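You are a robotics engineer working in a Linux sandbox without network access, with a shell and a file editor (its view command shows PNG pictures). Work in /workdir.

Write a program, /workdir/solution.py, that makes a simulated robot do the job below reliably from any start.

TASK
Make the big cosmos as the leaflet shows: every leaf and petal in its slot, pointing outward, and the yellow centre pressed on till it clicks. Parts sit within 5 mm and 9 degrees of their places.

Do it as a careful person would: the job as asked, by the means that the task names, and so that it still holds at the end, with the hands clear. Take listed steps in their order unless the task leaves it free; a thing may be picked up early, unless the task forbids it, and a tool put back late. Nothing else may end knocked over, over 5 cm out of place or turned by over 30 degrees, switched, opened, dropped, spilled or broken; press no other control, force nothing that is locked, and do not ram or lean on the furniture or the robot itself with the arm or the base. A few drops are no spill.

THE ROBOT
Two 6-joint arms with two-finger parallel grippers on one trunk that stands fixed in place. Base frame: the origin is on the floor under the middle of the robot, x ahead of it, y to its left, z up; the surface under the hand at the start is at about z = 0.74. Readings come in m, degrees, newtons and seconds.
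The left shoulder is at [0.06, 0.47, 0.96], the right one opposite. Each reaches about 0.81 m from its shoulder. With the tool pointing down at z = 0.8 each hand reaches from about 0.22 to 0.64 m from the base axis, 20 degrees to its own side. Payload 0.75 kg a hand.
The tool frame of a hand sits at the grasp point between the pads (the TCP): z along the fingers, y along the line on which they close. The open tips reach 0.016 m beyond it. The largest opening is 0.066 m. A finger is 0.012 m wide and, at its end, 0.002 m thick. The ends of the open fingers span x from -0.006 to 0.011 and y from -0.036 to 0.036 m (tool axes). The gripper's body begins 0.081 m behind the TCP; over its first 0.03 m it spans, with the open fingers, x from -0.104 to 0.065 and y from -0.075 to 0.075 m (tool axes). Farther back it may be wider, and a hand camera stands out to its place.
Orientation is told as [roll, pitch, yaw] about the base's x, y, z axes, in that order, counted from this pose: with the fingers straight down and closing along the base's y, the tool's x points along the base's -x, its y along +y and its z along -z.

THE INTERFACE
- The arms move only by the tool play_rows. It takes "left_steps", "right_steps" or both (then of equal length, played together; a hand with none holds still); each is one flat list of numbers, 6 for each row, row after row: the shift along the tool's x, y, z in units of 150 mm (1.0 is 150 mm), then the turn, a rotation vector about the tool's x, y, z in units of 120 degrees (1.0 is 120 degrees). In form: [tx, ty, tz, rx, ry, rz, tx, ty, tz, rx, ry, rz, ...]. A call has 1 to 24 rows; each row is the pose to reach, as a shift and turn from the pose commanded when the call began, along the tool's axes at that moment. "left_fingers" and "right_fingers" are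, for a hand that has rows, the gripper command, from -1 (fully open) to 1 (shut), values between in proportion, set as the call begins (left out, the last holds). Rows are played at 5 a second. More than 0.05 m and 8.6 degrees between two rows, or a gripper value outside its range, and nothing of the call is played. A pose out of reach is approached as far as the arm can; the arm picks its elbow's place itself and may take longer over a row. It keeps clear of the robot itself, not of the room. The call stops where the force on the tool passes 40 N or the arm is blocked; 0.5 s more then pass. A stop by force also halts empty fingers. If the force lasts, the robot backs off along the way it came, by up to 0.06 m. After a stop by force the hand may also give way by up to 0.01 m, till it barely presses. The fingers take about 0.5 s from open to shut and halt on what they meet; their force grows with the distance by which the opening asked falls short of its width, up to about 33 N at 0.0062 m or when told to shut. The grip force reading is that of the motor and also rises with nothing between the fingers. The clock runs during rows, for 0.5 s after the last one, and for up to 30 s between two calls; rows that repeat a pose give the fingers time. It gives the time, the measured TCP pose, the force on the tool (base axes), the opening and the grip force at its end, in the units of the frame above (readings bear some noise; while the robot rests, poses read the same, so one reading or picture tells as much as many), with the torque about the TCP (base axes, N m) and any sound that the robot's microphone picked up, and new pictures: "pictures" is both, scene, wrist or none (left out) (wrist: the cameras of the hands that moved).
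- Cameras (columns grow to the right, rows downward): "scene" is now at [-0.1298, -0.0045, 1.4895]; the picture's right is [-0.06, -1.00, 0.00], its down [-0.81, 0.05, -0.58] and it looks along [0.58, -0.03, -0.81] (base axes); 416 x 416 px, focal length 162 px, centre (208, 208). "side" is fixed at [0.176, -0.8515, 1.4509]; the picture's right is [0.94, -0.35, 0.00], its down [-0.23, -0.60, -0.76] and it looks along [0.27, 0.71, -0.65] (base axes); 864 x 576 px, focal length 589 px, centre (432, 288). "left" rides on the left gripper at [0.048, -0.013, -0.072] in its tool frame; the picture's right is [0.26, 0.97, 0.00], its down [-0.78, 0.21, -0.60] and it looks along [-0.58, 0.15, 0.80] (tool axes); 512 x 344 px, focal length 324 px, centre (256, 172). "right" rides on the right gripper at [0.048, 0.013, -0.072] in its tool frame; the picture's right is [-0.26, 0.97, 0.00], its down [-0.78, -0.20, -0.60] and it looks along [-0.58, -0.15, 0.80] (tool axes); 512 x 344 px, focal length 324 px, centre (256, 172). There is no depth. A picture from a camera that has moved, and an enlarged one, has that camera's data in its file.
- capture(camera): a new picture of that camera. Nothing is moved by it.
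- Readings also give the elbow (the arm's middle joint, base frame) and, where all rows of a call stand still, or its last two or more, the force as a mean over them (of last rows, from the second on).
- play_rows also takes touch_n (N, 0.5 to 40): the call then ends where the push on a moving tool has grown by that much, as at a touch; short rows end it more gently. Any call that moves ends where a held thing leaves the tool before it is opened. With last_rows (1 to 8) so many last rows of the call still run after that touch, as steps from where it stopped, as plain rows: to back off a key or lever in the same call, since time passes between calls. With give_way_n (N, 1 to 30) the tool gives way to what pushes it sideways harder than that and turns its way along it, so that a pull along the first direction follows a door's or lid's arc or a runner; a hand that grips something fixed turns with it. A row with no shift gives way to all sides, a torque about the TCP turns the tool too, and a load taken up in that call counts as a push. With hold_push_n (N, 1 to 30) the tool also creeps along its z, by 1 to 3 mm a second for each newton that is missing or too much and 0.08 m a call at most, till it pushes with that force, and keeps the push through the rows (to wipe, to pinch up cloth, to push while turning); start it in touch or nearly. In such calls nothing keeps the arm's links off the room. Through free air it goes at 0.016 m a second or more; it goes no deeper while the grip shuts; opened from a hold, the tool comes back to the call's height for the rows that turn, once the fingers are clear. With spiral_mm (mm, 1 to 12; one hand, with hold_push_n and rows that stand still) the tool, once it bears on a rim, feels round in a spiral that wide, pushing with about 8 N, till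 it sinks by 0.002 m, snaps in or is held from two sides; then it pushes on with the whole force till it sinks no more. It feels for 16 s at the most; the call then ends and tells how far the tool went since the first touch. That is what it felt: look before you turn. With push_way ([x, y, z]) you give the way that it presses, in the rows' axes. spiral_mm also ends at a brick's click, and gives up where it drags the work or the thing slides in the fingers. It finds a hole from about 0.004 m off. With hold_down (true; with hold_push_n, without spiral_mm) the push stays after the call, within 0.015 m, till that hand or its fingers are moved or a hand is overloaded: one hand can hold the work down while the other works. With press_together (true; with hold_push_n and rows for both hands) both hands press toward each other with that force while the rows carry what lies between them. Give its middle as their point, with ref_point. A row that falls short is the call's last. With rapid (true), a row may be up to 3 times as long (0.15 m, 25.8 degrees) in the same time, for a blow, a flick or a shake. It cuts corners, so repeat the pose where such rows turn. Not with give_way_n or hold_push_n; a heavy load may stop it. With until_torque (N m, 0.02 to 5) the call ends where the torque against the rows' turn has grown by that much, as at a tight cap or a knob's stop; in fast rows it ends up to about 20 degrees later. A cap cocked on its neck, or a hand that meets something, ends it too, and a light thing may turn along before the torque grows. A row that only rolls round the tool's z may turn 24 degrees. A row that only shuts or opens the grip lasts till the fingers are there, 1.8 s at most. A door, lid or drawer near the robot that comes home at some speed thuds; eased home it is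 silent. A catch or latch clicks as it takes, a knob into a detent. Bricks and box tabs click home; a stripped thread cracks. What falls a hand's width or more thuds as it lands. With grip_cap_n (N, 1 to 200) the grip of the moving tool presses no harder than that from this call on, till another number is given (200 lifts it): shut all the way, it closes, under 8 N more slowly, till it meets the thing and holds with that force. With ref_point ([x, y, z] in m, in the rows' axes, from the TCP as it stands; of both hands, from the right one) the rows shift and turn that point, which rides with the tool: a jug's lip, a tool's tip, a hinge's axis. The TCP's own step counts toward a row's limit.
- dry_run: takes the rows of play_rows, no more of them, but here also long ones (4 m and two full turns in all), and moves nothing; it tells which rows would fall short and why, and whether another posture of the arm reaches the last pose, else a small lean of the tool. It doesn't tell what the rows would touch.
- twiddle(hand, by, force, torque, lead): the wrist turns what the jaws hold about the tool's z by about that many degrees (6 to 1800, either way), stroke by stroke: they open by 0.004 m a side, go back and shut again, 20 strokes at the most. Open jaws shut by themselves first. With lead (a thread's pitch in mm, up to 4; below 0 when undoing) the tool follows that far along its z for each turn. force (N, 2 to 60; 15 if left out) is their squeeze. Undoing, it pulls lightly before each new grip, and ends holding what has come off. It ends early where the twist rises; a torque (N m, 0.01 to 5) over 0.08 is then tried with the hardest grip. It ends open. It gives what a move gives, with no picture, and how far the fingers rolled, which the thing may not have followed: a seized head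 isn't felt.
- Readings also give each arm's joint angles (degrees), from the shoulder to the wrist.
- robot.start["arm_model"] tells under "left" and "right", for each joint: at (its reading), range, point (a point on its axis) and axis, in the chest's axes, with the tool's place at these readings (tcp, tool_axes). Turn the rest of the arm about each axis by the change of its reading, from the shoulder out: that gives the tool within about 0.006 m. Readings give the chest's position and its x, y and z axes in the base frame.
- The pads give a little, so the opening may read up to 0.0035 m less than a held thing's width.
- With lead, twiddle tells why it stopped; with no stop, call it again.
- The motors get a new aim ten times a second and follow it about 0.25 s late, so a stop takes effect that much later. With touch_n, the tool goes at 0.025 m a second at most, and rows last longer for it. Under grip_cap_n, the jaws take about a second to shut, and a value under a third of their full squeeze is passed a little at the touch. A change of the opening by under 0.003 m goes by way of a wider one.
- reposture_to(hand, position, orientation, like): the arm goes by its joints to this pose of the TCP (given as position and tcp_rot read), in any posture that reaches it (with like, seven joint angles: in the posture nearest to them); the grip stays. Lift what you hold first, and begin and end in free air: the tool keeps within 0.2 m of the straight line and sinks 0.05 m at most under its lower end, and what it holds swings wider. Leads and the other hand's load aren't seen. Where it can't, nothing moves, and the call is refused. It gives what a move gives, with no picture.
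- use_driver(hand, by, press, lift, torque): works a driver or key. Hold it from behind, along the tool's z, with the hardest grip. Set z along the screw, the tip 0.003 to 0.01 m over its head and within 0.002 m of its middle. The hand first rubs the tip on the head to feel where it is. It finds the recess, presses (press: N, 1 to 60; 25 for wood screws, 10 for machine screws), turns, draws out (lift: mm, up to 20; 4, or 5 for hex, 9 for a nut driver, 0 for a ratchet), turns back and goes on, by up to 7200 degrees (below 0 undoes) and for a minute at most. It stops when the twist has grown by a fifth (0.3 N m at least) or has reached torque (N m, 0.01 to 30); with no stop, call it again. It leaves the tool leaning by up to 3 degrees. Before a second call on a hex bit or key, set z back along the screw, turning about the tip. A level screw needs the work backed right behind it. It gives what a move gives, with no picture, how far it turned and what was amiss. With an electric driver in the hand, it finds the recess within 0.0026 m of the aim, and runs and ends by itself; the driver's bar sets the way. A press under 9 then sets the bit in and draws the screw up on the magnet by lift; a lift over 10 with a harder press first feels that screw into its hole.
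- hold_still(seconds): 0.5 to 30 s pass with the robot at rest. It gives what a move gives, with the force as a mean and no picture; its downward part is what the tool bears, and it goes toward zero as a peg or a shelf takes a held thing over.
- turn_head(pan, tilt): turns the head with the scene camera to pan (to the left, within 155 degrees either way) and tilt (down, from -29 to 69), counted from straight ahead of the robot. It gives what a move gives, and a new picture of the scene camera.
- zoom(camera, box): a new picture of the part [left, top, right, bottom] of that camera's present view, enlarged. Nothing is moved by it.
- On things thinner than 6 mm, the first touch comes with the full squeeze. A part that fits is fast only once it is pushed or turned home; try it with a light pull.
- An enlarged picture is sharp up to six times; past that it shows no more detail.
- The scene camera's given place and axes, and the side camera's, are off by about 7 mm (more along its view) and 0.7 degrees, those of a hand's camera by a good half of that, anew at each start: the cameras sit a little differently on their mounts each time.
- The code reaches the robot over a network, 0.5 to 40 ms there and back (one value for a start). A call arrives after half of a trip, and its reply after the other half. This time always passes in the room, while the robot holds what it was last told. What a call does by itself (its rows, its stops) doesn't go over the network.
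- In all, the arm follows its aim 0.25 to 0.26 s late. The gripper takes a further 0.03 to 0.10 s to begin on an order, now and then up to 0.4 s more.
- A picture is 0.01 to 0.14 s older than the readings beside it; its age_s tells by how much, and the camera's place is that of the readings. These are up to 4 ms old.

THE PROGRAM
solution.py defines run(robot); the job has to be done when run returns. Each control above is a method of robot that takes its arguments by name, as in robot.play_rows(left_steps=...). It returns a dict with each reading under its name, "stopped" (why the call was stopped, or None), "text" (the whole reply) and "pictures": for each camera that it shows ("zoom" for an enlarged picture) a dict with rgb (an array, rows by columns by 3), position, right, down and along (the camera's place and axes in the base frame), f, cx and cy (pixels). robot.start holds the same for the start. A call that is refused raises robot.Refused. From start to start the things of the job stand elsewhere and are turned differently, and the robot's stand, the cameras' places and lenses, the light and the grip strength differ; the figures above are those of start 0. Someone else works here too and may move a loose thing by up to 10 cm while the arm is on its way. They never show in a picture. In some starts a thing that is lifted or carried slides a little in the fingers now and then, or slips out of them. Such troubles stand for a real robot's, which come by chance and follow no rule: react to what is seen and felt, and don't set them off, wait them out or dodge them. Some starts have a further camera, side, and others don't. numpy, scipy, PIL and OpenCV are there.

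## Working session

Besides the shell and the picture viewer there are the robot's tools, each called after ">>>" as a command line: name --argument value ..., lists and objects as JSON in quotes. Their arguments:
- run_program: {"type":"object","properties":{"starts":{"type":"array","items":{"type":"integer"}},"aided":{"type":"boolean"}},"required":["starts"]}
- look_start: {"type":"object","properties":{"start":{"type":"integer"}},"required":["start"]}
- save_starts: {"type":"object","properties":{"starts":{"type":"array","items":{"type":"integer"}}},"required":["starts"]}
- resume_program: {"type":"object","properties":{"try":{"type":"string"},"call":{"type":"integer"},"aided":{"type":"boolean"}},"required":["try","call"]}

Start 0 reads:
time_s: 0.0
left_position: [0.2674, 0.1094, 1.0679]
left_tcp_rot: [0.7, 0.5, -0.1]
left_force: [-0.3, 0.0, 0.2]
left_wrist_torque: [0.01, 0.04, -0.01]
left_opening: 0.0659
left_grip_force: 0.0
left_joint angles: [60.1, 11.9, 0.0, 73.0, 0.1, 95.9, 59.9]
left_elbow: [0.1207, 0.368, 1.2385]
right_position: [0.3801, -0.1711, 0.9888]
right_tcp_rot: [-0.6, 0.7, 0.2]
right_force: [0.0, 0.9, 0.3]
right_wrist_torque: [0.0, 0.04, -0.01]
right_opening: 0.0659
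right_grip_force: 0.0
right_joint angles: [43.0, 16.9, 0.0, 81.0, 0.0, 83.0, 42.7]
right_elbow: [0.1659, -0.3734, 1.2288]
chest position: [-0.0001, -0.0, 0.9603]
chest axes: [[1.0, 0.0, 0.0], [0.0, 1.0, 0.0], [0.0, 0.0, 1.0]]
head pan, tilt: [-3.4, 54.5]
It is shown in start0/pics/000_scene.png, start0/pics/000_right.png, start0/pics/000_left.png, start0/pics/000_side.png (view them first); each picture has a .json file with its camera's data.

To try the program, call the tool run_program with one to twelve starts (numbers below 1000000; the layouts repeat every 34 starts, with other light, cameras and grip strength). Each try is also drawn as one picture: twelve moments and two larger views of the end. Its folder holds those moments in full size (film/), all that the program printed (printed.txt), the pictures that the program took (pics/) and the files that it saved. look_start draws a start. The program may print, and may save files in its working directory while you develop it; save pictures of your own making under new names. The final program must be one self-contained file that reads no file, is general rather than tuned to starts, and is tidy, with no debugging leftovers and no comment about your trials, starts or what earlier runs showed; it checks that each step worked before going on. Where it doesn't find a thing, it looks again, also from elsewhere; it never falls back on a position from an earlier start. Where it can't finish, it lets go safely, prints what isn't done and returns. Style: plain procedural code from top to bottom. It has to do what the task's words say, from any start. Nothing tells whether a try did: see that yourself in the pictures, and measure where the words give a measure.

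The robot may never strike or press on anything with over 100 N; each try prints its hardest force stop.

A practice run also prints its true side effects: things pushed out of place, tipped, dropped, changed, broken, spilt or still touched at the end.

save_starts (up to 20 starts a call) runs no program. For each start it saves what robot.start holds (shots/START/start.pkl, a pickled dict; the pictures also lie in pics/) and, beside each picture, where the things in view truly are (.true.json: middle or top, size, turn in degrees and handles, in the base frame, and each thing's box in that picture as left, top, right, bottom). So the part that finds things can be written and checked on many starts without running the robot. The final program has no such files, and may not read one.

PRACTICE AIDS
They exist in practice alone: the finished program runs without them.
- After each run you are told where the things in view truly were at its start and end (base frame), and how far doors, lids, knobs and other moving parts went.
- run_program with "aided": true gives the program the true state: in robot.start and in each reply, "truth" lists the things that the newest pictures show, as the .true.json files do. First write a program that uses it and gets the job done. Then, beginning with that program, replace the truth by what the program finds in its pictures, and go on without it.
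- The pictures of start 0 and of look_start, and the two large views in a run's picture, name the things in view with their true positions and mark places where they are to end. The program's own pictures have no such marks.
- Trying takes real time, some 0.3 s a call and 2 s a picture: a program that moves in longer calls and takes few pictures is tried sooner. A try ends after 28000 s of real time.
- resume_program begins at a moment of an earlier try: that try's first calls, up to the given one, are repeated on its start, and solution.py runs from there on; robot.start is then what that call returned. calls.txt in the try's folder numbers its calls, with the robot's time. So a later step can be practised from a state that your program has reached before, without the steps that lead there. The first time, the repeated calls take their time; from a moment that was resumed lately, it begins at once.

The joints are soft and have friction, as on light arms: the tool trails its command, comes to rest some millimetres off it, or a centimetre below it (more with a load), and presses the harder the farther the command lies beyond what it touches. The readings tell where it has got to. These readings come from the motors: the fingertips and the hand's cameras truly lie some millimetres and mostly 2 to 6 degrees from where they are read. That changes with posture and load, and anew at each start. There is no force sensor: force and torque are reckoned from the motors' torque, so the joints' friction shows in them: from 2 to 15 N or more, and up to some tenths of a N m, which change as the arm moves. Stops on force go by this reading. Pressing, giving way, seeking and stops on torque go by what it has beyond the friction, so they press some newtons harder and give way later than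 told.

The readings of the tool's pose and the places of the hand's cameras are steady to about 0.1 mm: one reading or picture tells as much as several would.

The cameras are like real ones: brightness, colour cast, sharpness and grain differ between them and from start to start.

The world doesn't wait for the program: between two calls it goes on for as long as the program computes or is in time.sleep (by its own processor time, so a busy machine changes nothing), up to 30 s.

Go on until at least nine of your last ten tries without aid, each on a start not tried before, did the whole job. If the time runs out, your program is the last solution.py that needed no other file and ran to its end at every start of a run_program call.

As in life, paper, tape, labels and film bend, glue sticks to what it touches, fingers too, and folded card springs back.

```bash
cd /workdir; ls -laR . | head -60; for f in start0/pics/*.json; do echo $f; cat $f; echo; done; nproc; free -g; python3 -V
```

```text
.:
total 16
drwxr-xr-x  4 agent agent 4096 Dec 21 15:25 .
drwxr-xr-x 22 root  root  4096 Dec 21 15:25 ..
drwxr-xr-x  2 agent agent 4096 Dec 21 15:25 pics
drwxr-xr-x  3 agent agent 4096 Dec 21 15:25 start0

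./pics:
total 8
drwxr-xr-x 2 agent agent 4096 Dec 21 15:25 .
drwxr-xr-x 4 agent agent 4096 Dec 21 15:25 ..

./start0:
total 12
drwxr-xr-x 3 agent agent 4096 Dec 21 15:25 .
drwxr-xr-x 4 agent agent 4096 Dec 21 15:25 ..
drwxr-xr-x 2 agent agent 4096 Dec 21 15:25 pics

./start0/pics:
total 1492
drwxr-xr-x 2 agent agent   4096 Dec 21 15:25 .
drwxr-xr-x 3 agent agent   4096 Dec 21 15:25 ..
-rw-r--r-- 1 agent agent    197 Jan  1  1970 000_left.json
-rw-r--r-- 1 agent agent 253303 Jan  1  1970 000_left.png
-rw-r--r-- 1 agent agent    199 Jan  1  1970 000_right.json
-rw-r--r-- 1 agent agent 257557 Jan  1  1970 000_right.png
-rw-r--r-- 1 agent agent    198 Jan  1  1970 000_scene.json
-rw-r--r-- 1 agent agent 241903 Jan  1  1970 000_scene.png
-rw-r--r-- 1 agent agent    197 Jan  1  1970 000_side.json
-rw-r--r-- 1 agent agent 744348 Jan  1  1970 000_side.png
start0/pics/000_left.json
{"position": [0.2202, 0.0956, 1.1399], "right": [-0.2539, 0.9672, 0.0125], "down": [0.7806, 0.1973, 0.593], "along": [0.5711, 0.1603, -0.8051], "f": 323.8, "cx": 256.0, "cy": 172.0, "age_s": 0.068}
start0/pics/000_right.json
{"position": [0.3331, -0.1576, 1.061], "right": [0.2514, 0.9678, -0.0137], "down": [0.7836, -0.195, 0.5898], "along": [0.5683, -0.1591, -0.8074], "f": 323.8, "cx": 256.0, "cy": 172.0, "age_s": 0.082}
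start0/pics/000_scene.json
{"position": [-0.1298, -0.0045, 1.4895], "right": [-0.0592, -0.9982, 0.0], "down": [-0.8132, 0.0482, -0.58], "along": [0.579, -0.0343, -0.8146], "f": 161.8, "cx": 208.0, "cy": 208.0, "age_s": 0.088}
start0/pics/000_side.json
{"position": [0.176, -0.8515, 1.4509], "right": [0.9357, -0.3529, 0.0], "down": [-0.228, -0.6047, -0.7631], "along": [0.2693, 0.7141, -0.6462], "f": 589.2, "cx": 432.0, "cy": 288.0, "age_s": 0.076}
2
               total        used        free      shared  buff/cache   available
Mem:               3           0           3           0           0           3
Swap:              0           0           0
Python 3.13.15
```

View /workdir/start0/pics/000_scene.png

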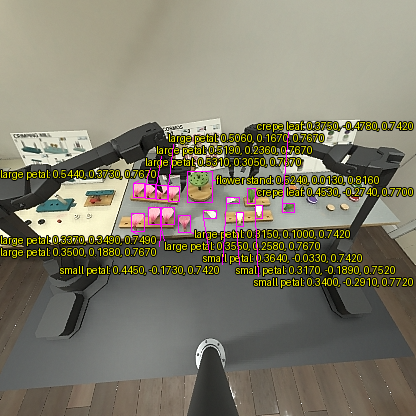

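View /workdir/start0/pics/000_right.png

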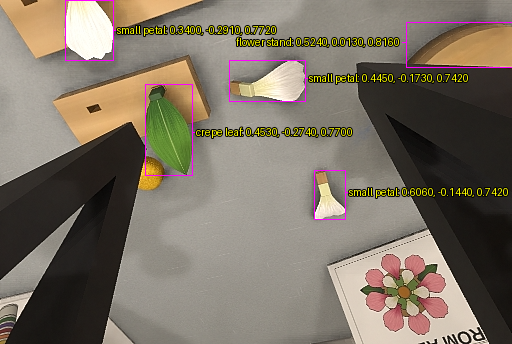

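View /workdir/start0/pics/000_left.png

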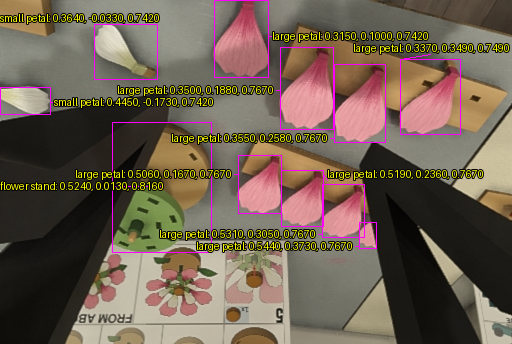

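View /workdir/start0/pics/000_side.png

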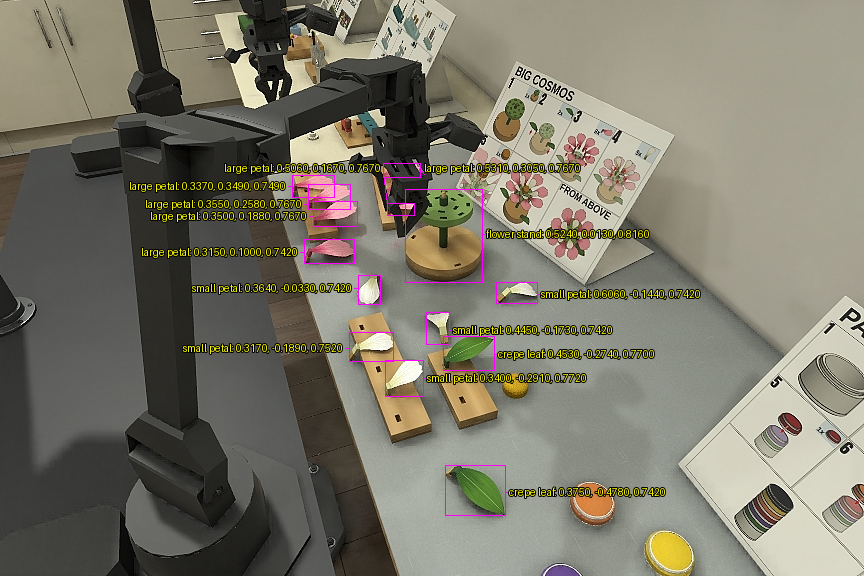

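>>> save_starts --starts '[0,1,2,3,4,5,6,7,8,9,10,11,12,13,14,15,16,17,18,19]'

```text
shots/0: start.pkl, pics/000_scene.true.json, pics/000_right.true.json, pics/000_left.true.json, pics/000_side.true.json
shots/1: start.pkl, pics/000_scene.true.json, pics/000_right.true.json, pics/000_left.true.json, pics/000_side.true.json
shots/2: start.pkl, pics/000_scene.true.json, pics/000_right.true.json, pics/000_left.true.json, pics/000_side.true.json
shots/3: start.pkl, pics/000_scene.true.json, pics/000_right.true.json, pics/000_left.true.json, pics/000_side.true.json
shots/4: start.pkl, pics/000_scene.true.json, pics/000_right.true.json, pics/000_left.true.json, pics/000_side.true.json
shots/5: start.pkl, pics/000_scene.true.json, pics/000_right.true.json, pics/000_left.true.json, pics/000_side.true.json
shots/6: start.pkl, pics/000_scene.true.json, pics/000_right.true.json, pics/000_left.true.json, pics/000_side.true.json
shots/7: start.pkl, pics/000_scene.true.json, pics/000_right.true.json, pics/000_left.true.json, pics/000_side.true.json
shots/8: start.pkl, pics/000_scene.true.json, pics/000_right.true.json, pics/000_left.true.json, pics/000_side.true.json
shots/9: start.pkl, pics/000_scene.true.json, pics/000_right.true.json, pics/000_left.true.json, pics/000_side.true.json
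shots/10: start.pkl, pics/000_scene.true.json, pics/000_right.true.json, pics/000_left.true.json, pics/000_side.true.json
shots/11: start.pkl, pics/000_scene.true.json, pics/000_right.true.json, pics/000_left.true.json, pics/000_side.true.json
shots/12: start.pkl, pics/000_scene.true.json, pics/000_right.true.json, pics/000_left.true.json, pics/000_side.true.json
shots/13: start.pkl, pics/000_scene.true.json, pics/000_right.true.json, pics/000_left.true.json, pics/000_side.true.json
shots/14: start.pkl, pics/000_scene.true.json, pics/000_right.true.json, pics/000_left.true.json, pics/000_side.true.json
shots/15: start.pkl, pics/000_scene.true.json, pics/000_right.true.json, pics/000_left.true.json, pics/000_side.true.json
shots/16: start.pkl, pics/000_scene.true.json, pics/000_right.true.json, pics/000_left.true.json, pics/000_side.true.json
shots/17: start.pkl, pics/000_scene.true.json, pics/000_right.true.json, pics/000_left.true.json, pics/000_side.true.json
shots/18: start.pkl, pics/000_scene.true.json, pics/000_right.true.json, pics/000_left.true.json, pics/000_side.true.json
shots/19: start.pkl, pics/000_scene.true.json, pics/000_right.true.json, pics/000_left.true.json, pics/000_side.true.json
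```

>>> look_start --start 1

```text
time_s: 0.0
left_position: [0.3746, 0.1829, 0.989]
left_tcp_rot: [0.7, 0.7, -0.2]
left_force: [0.0, -0.3, 1.2]
left_wrist_torque: [-0.03, -0.05, 0.0]
left_opening: 0.066
left_grip_force: 0.1
left_joint angles: [42.4, 14.6, 0.0, 84.4, 0.0, 82.0, 42.1]
left_elbow: [0.1599, 0.3788, 1.2342]
right_position: [0.337, -0.1024, 1.0456]
right_tcp_rot: [-0.8, 0.6, 0.3]
right_force: [-0.4, 0.4, 0.0]
right_wrist_torque: [0.0, -0.03, -0.04]
right_opening: 0.0661
right_grip_force: 0.0
right_joint angles: [53.0, 21.4, 0.0, 63.3, 0.1, 96.3, 52.7]
right_elbow: [0.1582, -0.3373, 1.22]
chest position: [0.0001, 0.0, 0.96]
chest axes: [[1.0, 0.0, 0.0], [0.0, 1.0, 0.0], [0.0, 0.0, 1.0]]
head pan, tilt: [4.3, 59.5]
pictures: runs/002_start1/pics/000_scene.png, runs/002_start1/pics/000_right.png, runs/002_start1/pics/000_left.png, runs/002_start1/pics/000_side.png
```

```bash
cd /workdir; cat shots/0/pics/000_side.true.json; echo; cat shots/0/pics/000_right.true.json; echo; python3 -c "
import pickle
d=pickle.load(open('shots/0/start.pkl','rb'))
for k,v in d.items():
    if k!='pictures': print(k, v)
    else:
        for c in v: print(c, {a:(b if a!='rgb' else b.shape) for a,b in v[c].items()})
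"; ls shots/0/pics; pip list 2>/dev/null
```

```text
{"time_s": 0.0, "things": [{"name": "flower stand", "centre": [0.524, 0.013, 0.816], "size": [0.151, 0.151, 0.152], "yaw": -68.0, "tilt": 0, "foot_top_z": [0.74, 0.892], "box": [405, 189, 482, 282]}, {"name": "large petal", "centre": [0.315, 0.1, 0.742], "size": [0.091, 0.064, 0.047], "yaw": 3.0, "tilt": 27, "foot_top_z": [0.701, 0.784], "box": [304, 239, 354, 263]}, {"name": "large petal", "centre": [0.337, 0.349, 0.749], "size": [0.091, 0.064, 0.047], "yaw": -4.0, "tilt": 19, "foot_top_z": [0.712, 0.786], "box": [292, 175, 334, 197]}, {"name": "large petal", "centre": [0.355, 0.258, 0.767], "size": [0.091, 0.064, 0.047], "yaw": -4.0, "tilt": 4, "foot_top_z": [0.74, 0.793], "box": [308, 184, 350, 209]}, {"name": "large petal", "centre": [0.35, 0.188, 0.767], "size": [0.091, 0.064, 0.047], "yaw": -4.0, "tilt": 4, "foot_top_z": [0.74, 0.793], "box": [313, 201, 357, 226]}, {"name": "large petal", "centre": [0.544, 0.373, 0.767], "size": [0.091, 0.064, 0.047], "yaw": -11.0, "tilt": 4, "foot_top_z": [0.74, 0.793]}, {"name": "large petal", "centre": [0.531, 0.305, 0.767], "size": [0.091, 0.064, 0.047], "yaw": -11.0, "tilt": 4, "foot_top_z": [0.74, 0.793], "box": [383, 163, 420, 177]}, {"name": "large petal", "centre": [0.519, 0.236, 0.767], "size": [0.091, 0.064, 0.047], "yaw": -11.0, "tilt": 4, "foot_top_z": [0.74, 0.793]}, {"name": "large petal", "centre": [0.506, 0.167, 0.767], "size": [0.091, 0.064, 0.047], "yaw": -11.0, "tilt": 4, "foot_top_z": [0.74, 0.793], "box": [387, 203, 414, 215]}, {"name": "small petal", "centre": [0.364, -0.033, 0.742], "size": [0.055, 0.04, 0.056], "yaw": -122.0, "tilt": 47, "foot_top_z": [0.703, 0.781], "box": [358, 275, 380, 304]}, {"name": "small petal", "centre": [0.606, -0.144, 0.742],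 "size": [0.055, 0.04, 0.056], "yaw": -1.0, "tilt": 47, "foot_top_z": [0.703, 0.781], "box": [496, 282, 537, 303]}, {"name": "small petal", "centre": [0.317, -0.189, 0.752], "size": [0.055, 0.04, 0.056], "yaw": -5.0, "tilt": 32, "foot_top_z": [0.713, 0.79], "box": [349, 332, 393, 361]}, {"name": "small petal", "centre": [0.34, -0.291, 0.772], "size": [0.055, 0.04, 0.056], "yaw": 0.0, "tilt": 4, "foot_top_z": [0.743, 0.802], "box": [385, 360, 423, 396]}, {"name": "small petal", "centre": [0.445, -0.173, 0.742], "size": [0.055, 0.04, 0.056], "yaw": 81.0, "tilt": 47, "foot_top_z": [0.703, 0.781], "box": [426, 312, 449, 344]}, {"name": "crepe leaf", "centre": [0.453, -0.274, 0.77], "size": [0.08, 0.04, 0.054], "yaw": -1.0, "tilt": 4, "foot_top_z": [0.741, 0.8], "box": [443, 336, 494, 370]}, {"name": "crepe leaf", "centre": [0.375, -0.478, 0.742], "size": [0.08, 0.04, 0.054], "yaw": -61.0, "tilt": 34, "foot_top_z": [0.697, 0.787], "box": [445, 465, 505, 515]}]}
{"time_s": 0.0, "things": [{"name": "flower stand", "centre": [0.524, 0.013, 0.816], "size": [0.151, 0.151, 0.152], "yaw": -68.0, "tilt": 0, "foot_top_z": [0.74, 0.892], "box": [406, 22, 512, 67]}, {"name": "large petal", "centre": [0.315, 0.1, 0.742], "size": [0.091, 0.064, 0.047], "yaw": 3.0, "tilt": 27, "foot_top_z": [0.701, 0.784]}, {"name": "large petal", "centre": [0.337, 0.349, 0.749], "size": [0.091, 0.064, 0.047], "yaw": -4.0, "tilt": 19, "foot_top_z": [0.712, 0.786]}, {"name": "large petal", "centre": [0.355, 0.258, 0.767], "size": [0.091, 0.064, 0.047], "yaw": -4.0, "tilt": 4, "foot_top_z": [0.74, 0.793]}, {"name": "large petal", "centre": [0.35, 0.188, 0.767], "size": [0.091, 0.064, 0.047], "yaw": -4.0, "tilt": 4, "foot_top_z": [0.74, 0.793]}, {"name": "large petal", "centre": [0.544, 0.373, 0.767], "size":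 [0.091, 0.064, 0.047], "yaw": -11.0, "tilt": 4, "foot_top_z": [0.74, 0.793]}, {"name": "large petal", "centre": [0.531, 0.305, 0.767], "size": [0.091, 0.064, 0.047], "yaw": -11.0, "tilt": 4, "foot_top_z": [0.74, 0.793]}, {"name": "large petal", "centre": [0.519, 0.236, 0.767], "size": [0.091, 0.064, 0.047], "yaw": -11.0, "tilt": 4, "foot_top_z": [0.74, 0.793]}, {"name": "large petal", "centre": [0.506, 0.167, 0.767], "size": [0.091, 0.064, 0.047], "yaw": -11.0, "tilt": 4, "foot_top_z": [0.74, 0.793]}, {"name": "small petal", "centre": [0.364, -0.033, 0.742], "size": [0.055, 0.04, 0.056], "yaw": -122.0, "tilt": 47, "foot_top_z": [0.703, 0.781]}, {"name": "small petal", "centre": [0.606, -0.144, 0.742], "size": [0.055, 0.04, 0.056], "yaw": -1.0, "tilt": 47, "foot_top_z": [0.703, 0.781], "box": [314, 170, 345, 219]}, {"name": "small petal", "centre": [0.317, -0.189, 0.752], "size": [0.055, 0.04, 0.056], "yaw": -5.0, "tilt": 32, "foot_top_z": [0.713, 0.79]}, {"name": "small petal", "centre": [0.34, -0.291, 0.772], "size": [0.055, 0.04, 0.056], "yaw": 0.0, "tilt": 4, "foot_top_z": [0.743, 0.802], "box": [65, 0, 113, 60]}, {"name": "small petal", "centre": [0.445, -0.173, 0.742], "size": [0.055, 0.04, 0.056], "yaw": 81.0, "tilt": 47, "foot_top_z": [0.703, 0.781], "box": [229, 60, 305, 101]}, {"name": "crepe leaf", "centre": [0.453, -0.274, 0.77], "size": [0.08, 0.04, 0.054], "yaw": -1.0, "tilt": 4, "foot_top_z": [0.741, 0.8], "box": [145, 84, 192, 175]}, {"name": "crepe leaf", "centre": [0.375, -0.478, 0.742], "size": [0.08, 0.04, 0.054], "yaw": -61.0, "tilt": 34, "foot_top_z": [0.697, 0.787]}]}
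stopped None
text time_s: 0.0
left_position: [0.2674, 0.1094, 1.0679]
left_tcp_rot: [0.7, 0.5, -0.1]
left_force: [-0.3, 0.0, 0.2]
left_wrist_torque: [0.01, 0.04, -0.01]
left_opening: 0.0659
left_grip_force: 0.0
left_joint angles: [60.1, 11.9, 0.0, 73.0, 0.1, 95.9, 59.9]
left_elbow: [0.1207, 0.368, 1.2385]
right_position: [0.3801, -0.1711, 0.9888]
right_tcp_rot: [-0.6, 0.7, 0.2]
right_force: [0.0, 0.9, 0.3]
right_wrist_torque: [0.0, 0.04, -0.01]
right_opening: 0.0659
right_grip_force: 0.0
right_joint angles: [43.0, 16.9, 0.0, 81.0, 0.0, 83.0, 42.7]
right_elbow: [0.1659, -0.3734, 1.2288]
chest position: [-0.0001, -0.0, 0.9603]
chest axes: [[1.0, 0.0, 0.0], [0.0, 1.0, 0.0], [0.0, 0.0, 1.0]]
head pan, tilt: [-3.4, 54.5]
time_s 0.0
left_position [0.2674, 0.1094, 1.0679]
left_tcp_rot [0.7, 0.5, -0.1]
left_force [-0.3, 0.0, 0.2]
left_wrist_torque [0.01, 0.04, -0.01]
left_opening 0.0659
left_grip_force 0.0
left_joint angles [60.1, 11.9, 0.0, 73.0, 0.1, 95.9, 59.9]
left_elbow [0.1207, 0.368, 1.2385]
right_position [0.3801, -0.1711, 0.9888]
right_tcp_rot [-0.6, 0.7, 0.2]
right_force [0.0, 0.9, 0.3]
right_wrist_torque [0.0, 0.04, -0.01]
right_opening 0.0659
right_grip_force 0.0
right_joint angles [43.0, 16.9, 0.0, 81.0, 0.0, 83.0, 42.7]
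right_elbow [0.1659, -0.3734, 1.2288]
chest position [-0.0001, -0.0, 0.9603]
chest axes [[1.0, 0.0, 0.0], [0.0, 1.0, 0.0], [0.0, 0.0, 1.0]]
head pan, tilt [-3.4, 54.5]
scene {'position': array([-0.1298, -0.0045,  1.4895]), 'right': array([-0.0592, -0.9982,  0.    ]), 'down': array([-0.8132,  0.0482, -0.58  ]), 'along': array([ 0.579 , -0.0343, -0.8146]), 'f': 161.8, 'cx': 208.0, 'cy': 208.0, 'age_s': 0.088, 'rgb': (416, 416, 3)}
right {'position': array([ 0.3331, -0.1576,  1.061 ]), 'right': array([ 0.2514,  0.9678, -0.0137]), 'down': array([ 0.7836, -0.195 ,  0.5898]), 'along': array([ 0.5683, -0.1591, -0.8074]), 'f': 323.8, 'cx': 256.0, 'cy': 172.0, 'age_s': 0.082, 'rgb': (344, 512, 3)}
left {'position': array([0.2202, 0.0956, 1.1399]), 'right': array([-0.2539,  0.9672,  0.0125]), 'down': array([0.7806, 0.1973, 0.593 ]), 'along': array([ 0.5711,  0.1603, -0.8051]), 'f': 323.8, 'cx': 256.0, 'cy': 172.0, 'age_s': 0.068, 'rgb': (344, 512, 3)}
side {'position': array([ 0.176 , -0.8515,  1.4509]), 'right': array([ 0.9357, -0.3529,  0.    ]), 'down': array([-0.228 , -0.6047, -0.7631]), 'along': array([ 0.2693,  0.7141, -0.6462]), 'f': 589.2, 'cx': 432.0, 'cy': 288.0, 'age_s': 0.076, 'rgb': (576, 864, 3)}
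arm_model {'left': {'at': [60.06, 11.94, 0.0, 73.02, 0.1, 95.86, 59.88], 'range': [[-175.0, 175.0], [-104.0, 70.0], [0.0, 0.0], [2.0, 178.0], [-175.0, 175.0], [-105.0, 126.0], [-175.0, 175.0]], 'point': [[0.06, 0.47, -0.048], [0.06, 0.47, 0.0], [0.06, 0.47, 0.0], [0.12, 0.3657, 0.2812], [0.2195, 0.1931, 0.2988], [0.2692, 0.1068, 0.3076], [0.2683, 0.108, 0.2028]], 'axis': [[0.0, 0.0, -1.0], [0.8666, 0.499, 0.0], [0.0, 0.0, 0.0], [0.8666, 0.499, 0.0], [-0.4971, 0.8632, -0.0879], [0.8667, 0.4989, -0.0018], [0.0087, -0.0114, 0.9999]], 'slides': [False, False, False, False, False, False, False], 'tcp': [0.2675, 0.1091, 0.1078], 'tool_axes': [[-1.0, 0.0026, 0.0079], [0.0027, 0.9999, 0.0114], [-0.0079, 0.0114, -0.9999]]}, 'right': {'at': [43.04, 16.87, 0.0, 81.05, 0.03, 83.03, 42.75], 'range': [[-175.0, 175.0], [-104.0, 70.0], [0.0, 0.0], [2.0, 178.0], [-175.0, 175.0], [-105.0, 126.0], [-175.0, 175.0]], 'point': [[0.06, -0.47, -0.0481], [0.06, -0.47, 0.0], [0.06, -0.47, 0.0], [0.1653, -0.3717, 0.2698], [0.3101, -0.2365, 0.2423], [0.3824, -0.1689, 0.2285], [0.3811, -0.17, 0.1238]], 'axis': [[0.0, 0.0, 1.0], [-0.6825, 0.7309, 0.0], [0.0, 0.0, 0.0], [-0.6825, 0.7309, 0.0], [0.7239, 0.676, -0.1377], [-0.6824, 0.7309, 0.0006], [-0.0125, -0.0108, -0.9999]], 'slides': [False, False, False, False, False, False, False], 'tcp': [0.38, -0.1711, 0.0288], 'tool_axes': [[-0.9999, -0.0041, 0.0117], [-0.0043, 0.9999, -0.0108], [-0.0117, -0.0108, -0.9999]]}}
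000_left.json
000_left.png
000_left.true.json
000_right.json
000_right.png
000_right.true.json
000_scene.json
000_scene.png
000_scene.true.json
000_side.json
000_side.png
000_side.true.json
```

View /workdir/runs/002_start1/pics/000_side.png

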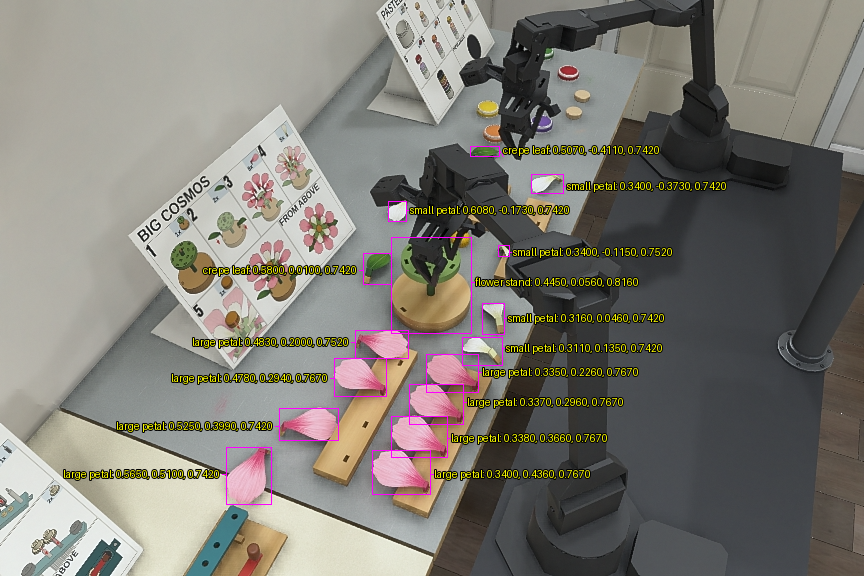

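>>> run_program --starts '[0]' --aided true

```text
start 0: the program ran to its end; ended at 1 s after 19 calls; force stops 0; side effects: none; picture: runs/003_start0/film.png
truly, at the start (base frame, m): flower stand middle [0.524, 0.013, 0.816], turned -68.0 degrees; large petal middle [0.315, 0.1, 0.742], turned 3.0 degrees; large petal middle [0.337, 0.349, 0.749], turned -4.0 degrees; large petal middle [0.355, 0.258, 0.767], turned -4.0 degrees; large petal middle [0.35, 0.188, 0.767], turned -4.0 degrees; large petal middle [0.544, 0.373, 0.767], turned -11.0 degrees; large petal middle [0.531, 0.305, 0.767], turned -11.0 degrees; large petal middle [0.519, 0.236, 0.767], turned -11.0 degrees; large petal middle [0.506, 0.167, 0.767], turned -11.0 degrees; small petal middle [0.364, -0.033, 0.742], turned -122.0 degrees; small petal middle [0.606, -0.144, 0.742], turned -1.0 degrees; small petal middle [0.317, -0.189, 0.752], turned -5.0 degrees; small petal middle [0.34, -0.291, 0.772], turned 0.0 degrees; small petal middle [0.445, -0.173, 0.742], turned 81.0 degrees; crepe leaf middle [0.453, -0.274, 0.77], turned -1.0 degrees; crepe leaf middle [0.375, -0.478, 0.742], turned -61.0 degrees
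truly, at the end (base frame, m): flower stand middle [0.524, 0.013, 0.816], turned -68.0 degrees; large petal middle [0.315, 0.1, 0.742], turned 3.0 degrees; large petal middle [0.337, 0.349, 0.749], turned -4.0 degrees; large petal middle [0.355, 0.258, 0.767], turned -4.0 degrees; large petal middle [0.35, 0.188, 0.767], turned -4.0 degrees; large petal middle [0.544, 0.373, 0.767], turned -11.0 degrees; large petal middle [0.531, 0.305, 0.767], turned -11.0 degrees; large petal middle [0.519, 0.236, 0.767], turned -11.0 degrees; large petal middle [0.506, 0.167, 0.767], turned -11.0 degrees; small petal middle [0.364, -0.033, 0.742], turned -122.0 degrees; small petal middle [0.606, -0.144, 0.742], turned -1.0 degrees; small petal middle [0.317, -0.189, 0.752], turned -5.0 degrees; small petal middle [0.34, -0.291, 0.772], turned 0.0 degrees; small petal middle [0.445, -0.173, 0.742], turned 81.0 degrees; crepe leaf middle [0.453, -0.274, 0.77], turned -1.0 degrees; crepe leaf middle [0.375, -0.478, 0.742], turned -61.0 degrees
e': 'large petal', 'centre': [0.337, 0.349, 0.749], 'size': [0.091, 0.064, 0.047], 'yaw': -4.0, 'tilt': 19, 'foot_top_z': [0.712, 0.786]}, {'name': 'large petal', 'centre': [0.355, 0.258, 0.767], 'size': [0.091, 0.064, 0.047], 'yaw': -4.0, 'tilt': 4, 'foot_top_z': [0.74, 0.793]}, {'name': 'large petal', 'centre': [0.35, 0.188, 0.767], 'size': [0.091, 0.064, 0.047], 'yaw': -4.0, 'tilt': 4, 'foot_top_z': [0.74, 0.793]}, {'name': 'large petal', 'centre': [0.544, 0.373, 0.767], 'size': [0.091, 0.064, 0.047], 'yaw': -11.0, 'tilt': 4, 'foot_top_z': [0.74, 0.793]}, {'name': 'large petal', 'centre': [0.531, 0.305, 0.767], 'size': [0.091, 0.064, 0.047], 'yaw': -11.0, 'tilt': 4, 'foot_top_z': [0.74, 0.793]}, {'name': 'large petal', 'centre': [0.519, 0.236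, 0.767], 'size': [0.091, 0.064, 0.047], 'yaw': -11.0, 'tilt': 4, 'foot_top_z': [0.74, 0.793]}, {'name': 'large petal', 'centre': [0.506, 0.167, 0.767], 'size': [0.091, 0.064, 0.047], 'yaw': -11.0, 'tilt': 4, 'foot_top_z': [0.74, 0.793]}, {'name': 'small petal', 'centre': [0.364, -0.033, 0.742], 'size': [0.055, 0.04, 0.056], 'yaw': -122.0, 'tilt': 47, 'foot_top_z': [0.703, 0.781]}, {'name': 'small petal', 'centre': [0.606, -0.144, 0.742], 'size': [0.055, 0.04, 0.056], 'yaw': -1.0, 'tilt': 47, 'foot_top_z': [0.703, 0.781]}, {'name': 'small petal', 'centre': [0.317, -0.189, 0.752], 'size': [0.055, 0.04, 0.056], 'yaw': -5.0, 'tilt': 32, 'foot_top_z': [0.713, 0.79]}, {'name': 'small petal', 'centre': [0.34, -0.291, 0.772], 'size': [0.055, 0.04, 0.056], 'yaw': 0.0, 'tilt': 4, 'foot_top_z': [0.743, 0.802]}, {'name': 'small petal', 'centre': [0.445, -0.173, 0.742], 'size': [0.055, 0.04, 0.056], 'yaw': 81.0, 'tilt': 47, 'foot_top_z': [0.703, 0.781]}, {'name': 'crepe leaf', 'centre': [0.453, -0.274, 0.77], 'size': [0.08, 0.04, 0.054], 'yaw': -1.0, 'tilt': 4, 'foot_top_z': [0.741, 0.8]}, {'name': 'crepe leaf', 'centre': [0.375, -0.478, 0.742], 'size': [0.08, 0.04, 0.054], 'yaw': -61.0, 'tilt': 34, 'foot_top_z': [0.697, 0.787]}]
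2.45 times; it has an f, cx and cy of its own
5.76 times; it has an f, cx and cy of its own
4.80 times; it has an f, cx and cy of its own
5.24 times; it has an f, cx and cy of its own
5.24 times; it has an f, cx and cy of its own
5.24 times; it has an f, cx and cy of its own
5.24 times; it has an f, cx and cy of its own
4.80 times; it has an f, cx and cy of its own
5.24 times; it has an f, cx and cy of its own
7.20 times; it has an f, cx and cy of its own
10.47 times; it has an f, cx and cy of its own
```

```bash
cd /workdir; ls -R runs/003_start0 | head -70; cat runs/003_start0/calls.txt; cat runs/003_start0/pics/001*.json
```

```text
runs/003_start0:
calls.txt
film
film.png
pics
printed.txt
solution.py

runs/003_start0/film:
00_0s.png
01_0s.png
02_0s.png
03_0s.png
04_0s.png
05_0s.png
06_1s.png
07_1s.png
08_1s.png
09_1s.png
10_1s.png
11_1s.png

runs/003_start0/pics:
000_left.json
000_left.png
000_right.json
000_right.png
000_scene.json
000_scene.png
000_side.json
000_side.png
001_zoom.json
001_zoom.png
002_zoom.json
002_zoom.png
003_zoom.json
003_zoom.png
004_zoom.json
004_zoom.png
005_zoom.json
005_zoom.png
006_zoom.json
006_zoom.png
007_zoom.json
007_zoom.png
008_zoom.json
008_zoom.png
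009_zoom.json
009_zoom.png
010_zoom.json
010_zoom.png
011_zoom.json
011_zoom.png
012_zoom.json
012_zoom.png
013_zoom.json
013_zoom.png
014_zoom.json
014_zoom.png
015_zoom.json
015_zoom.png
016_zoom.json
016_zoom.png
017_zoom.json
017_zoom.png
018_zoom.json
018_zoom.png
019_zoom.json
019_zoom.png
1 0.1 s zoom
2 0.1 s zoom
3 0.2 s zoom
4 0.2 s zoom
5 0.2 s zoom
6 0.3 s zoom
7 0.3 s zoom
8 0.3 s zoom
9 0.4 s zoom
10 0.4 s zoom
11 0.5 s zoom
12 0.5 s zoom
13 0.5 s zoom
14 0.5 s zoom
15 0.6 s zoom
16 0.6 s zoom
17 0.6 s zoom
18 0.6 s zoom
19 0.7 s zoom
{"position": [0.176, -0.8515, 1.4509], "right": [0.9357, -0.3529, 0.0], "down": [-0.228, -0.6047, -0.7631], "along": [0.2693, 0.7141, -0.6462], "f": 1444.1, "cx": 99.9, "cy": 571.1, "age_s": 0.065}
```

```bash
mkdir -p /workdir/tools /workdir/tmp; cd /workdir; cat > tools/mont.py <<'E'
import sys, cv2, numpy as np
def mont(files, out, cols=3, w=520, h=None, label=True):
    ims=[]
    for f in files:
        im=cv2.imread(f) if isinstance(f,str) else f
        s=w/im.shape[1]
        if h: s=min(s,h/im.shape[0])
        im=cv2.resize(im,None,fx=s,fy=s,interpolation=cv2.INTER_AREA if s<1 else cv2.INTER_CUBIC)
        if label and isinstance(f,str): cv2.putText(im,f[-28:],(3,12),0,0.4,(0,255,255),1)
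        ims.append(im)
    H=max(i.shape[0] for i in ims)
    rows=(len(ims)+cols-1)//cols
    M=np.zeros((rows*H,cols*w,3),np.uint8)
    for k,im in enumerate(ims):
        r,c=divmod(k,cols); M[r*H:r*H+im.shape[0],c*w:c*w+im.shape[1]]=im
    cv2.imwrite(out,M)
if __name__=='__main__':
    out,cols,w=sys.argv[1],int(sys.argv[2]),int(sys.argv[3])
    mont(sys.argv[4:],out,cols,w)
E
P=runs/003_start0/pics; python3 tools/mont.py tmp/a.png 3 520 $P/00[1-6]_zoom.png; python3 tools/mont.py tmp/b.png 3 520 $P/00[7-9]_zoom.png $P/01[0-4]_zoom.png $P/016_zoom.png; python3 tools/mont.py tmp/c.png 2 700 $P/015_zoom.png $P/01[7-9]_zoom.png
```

```text
(no output)
```

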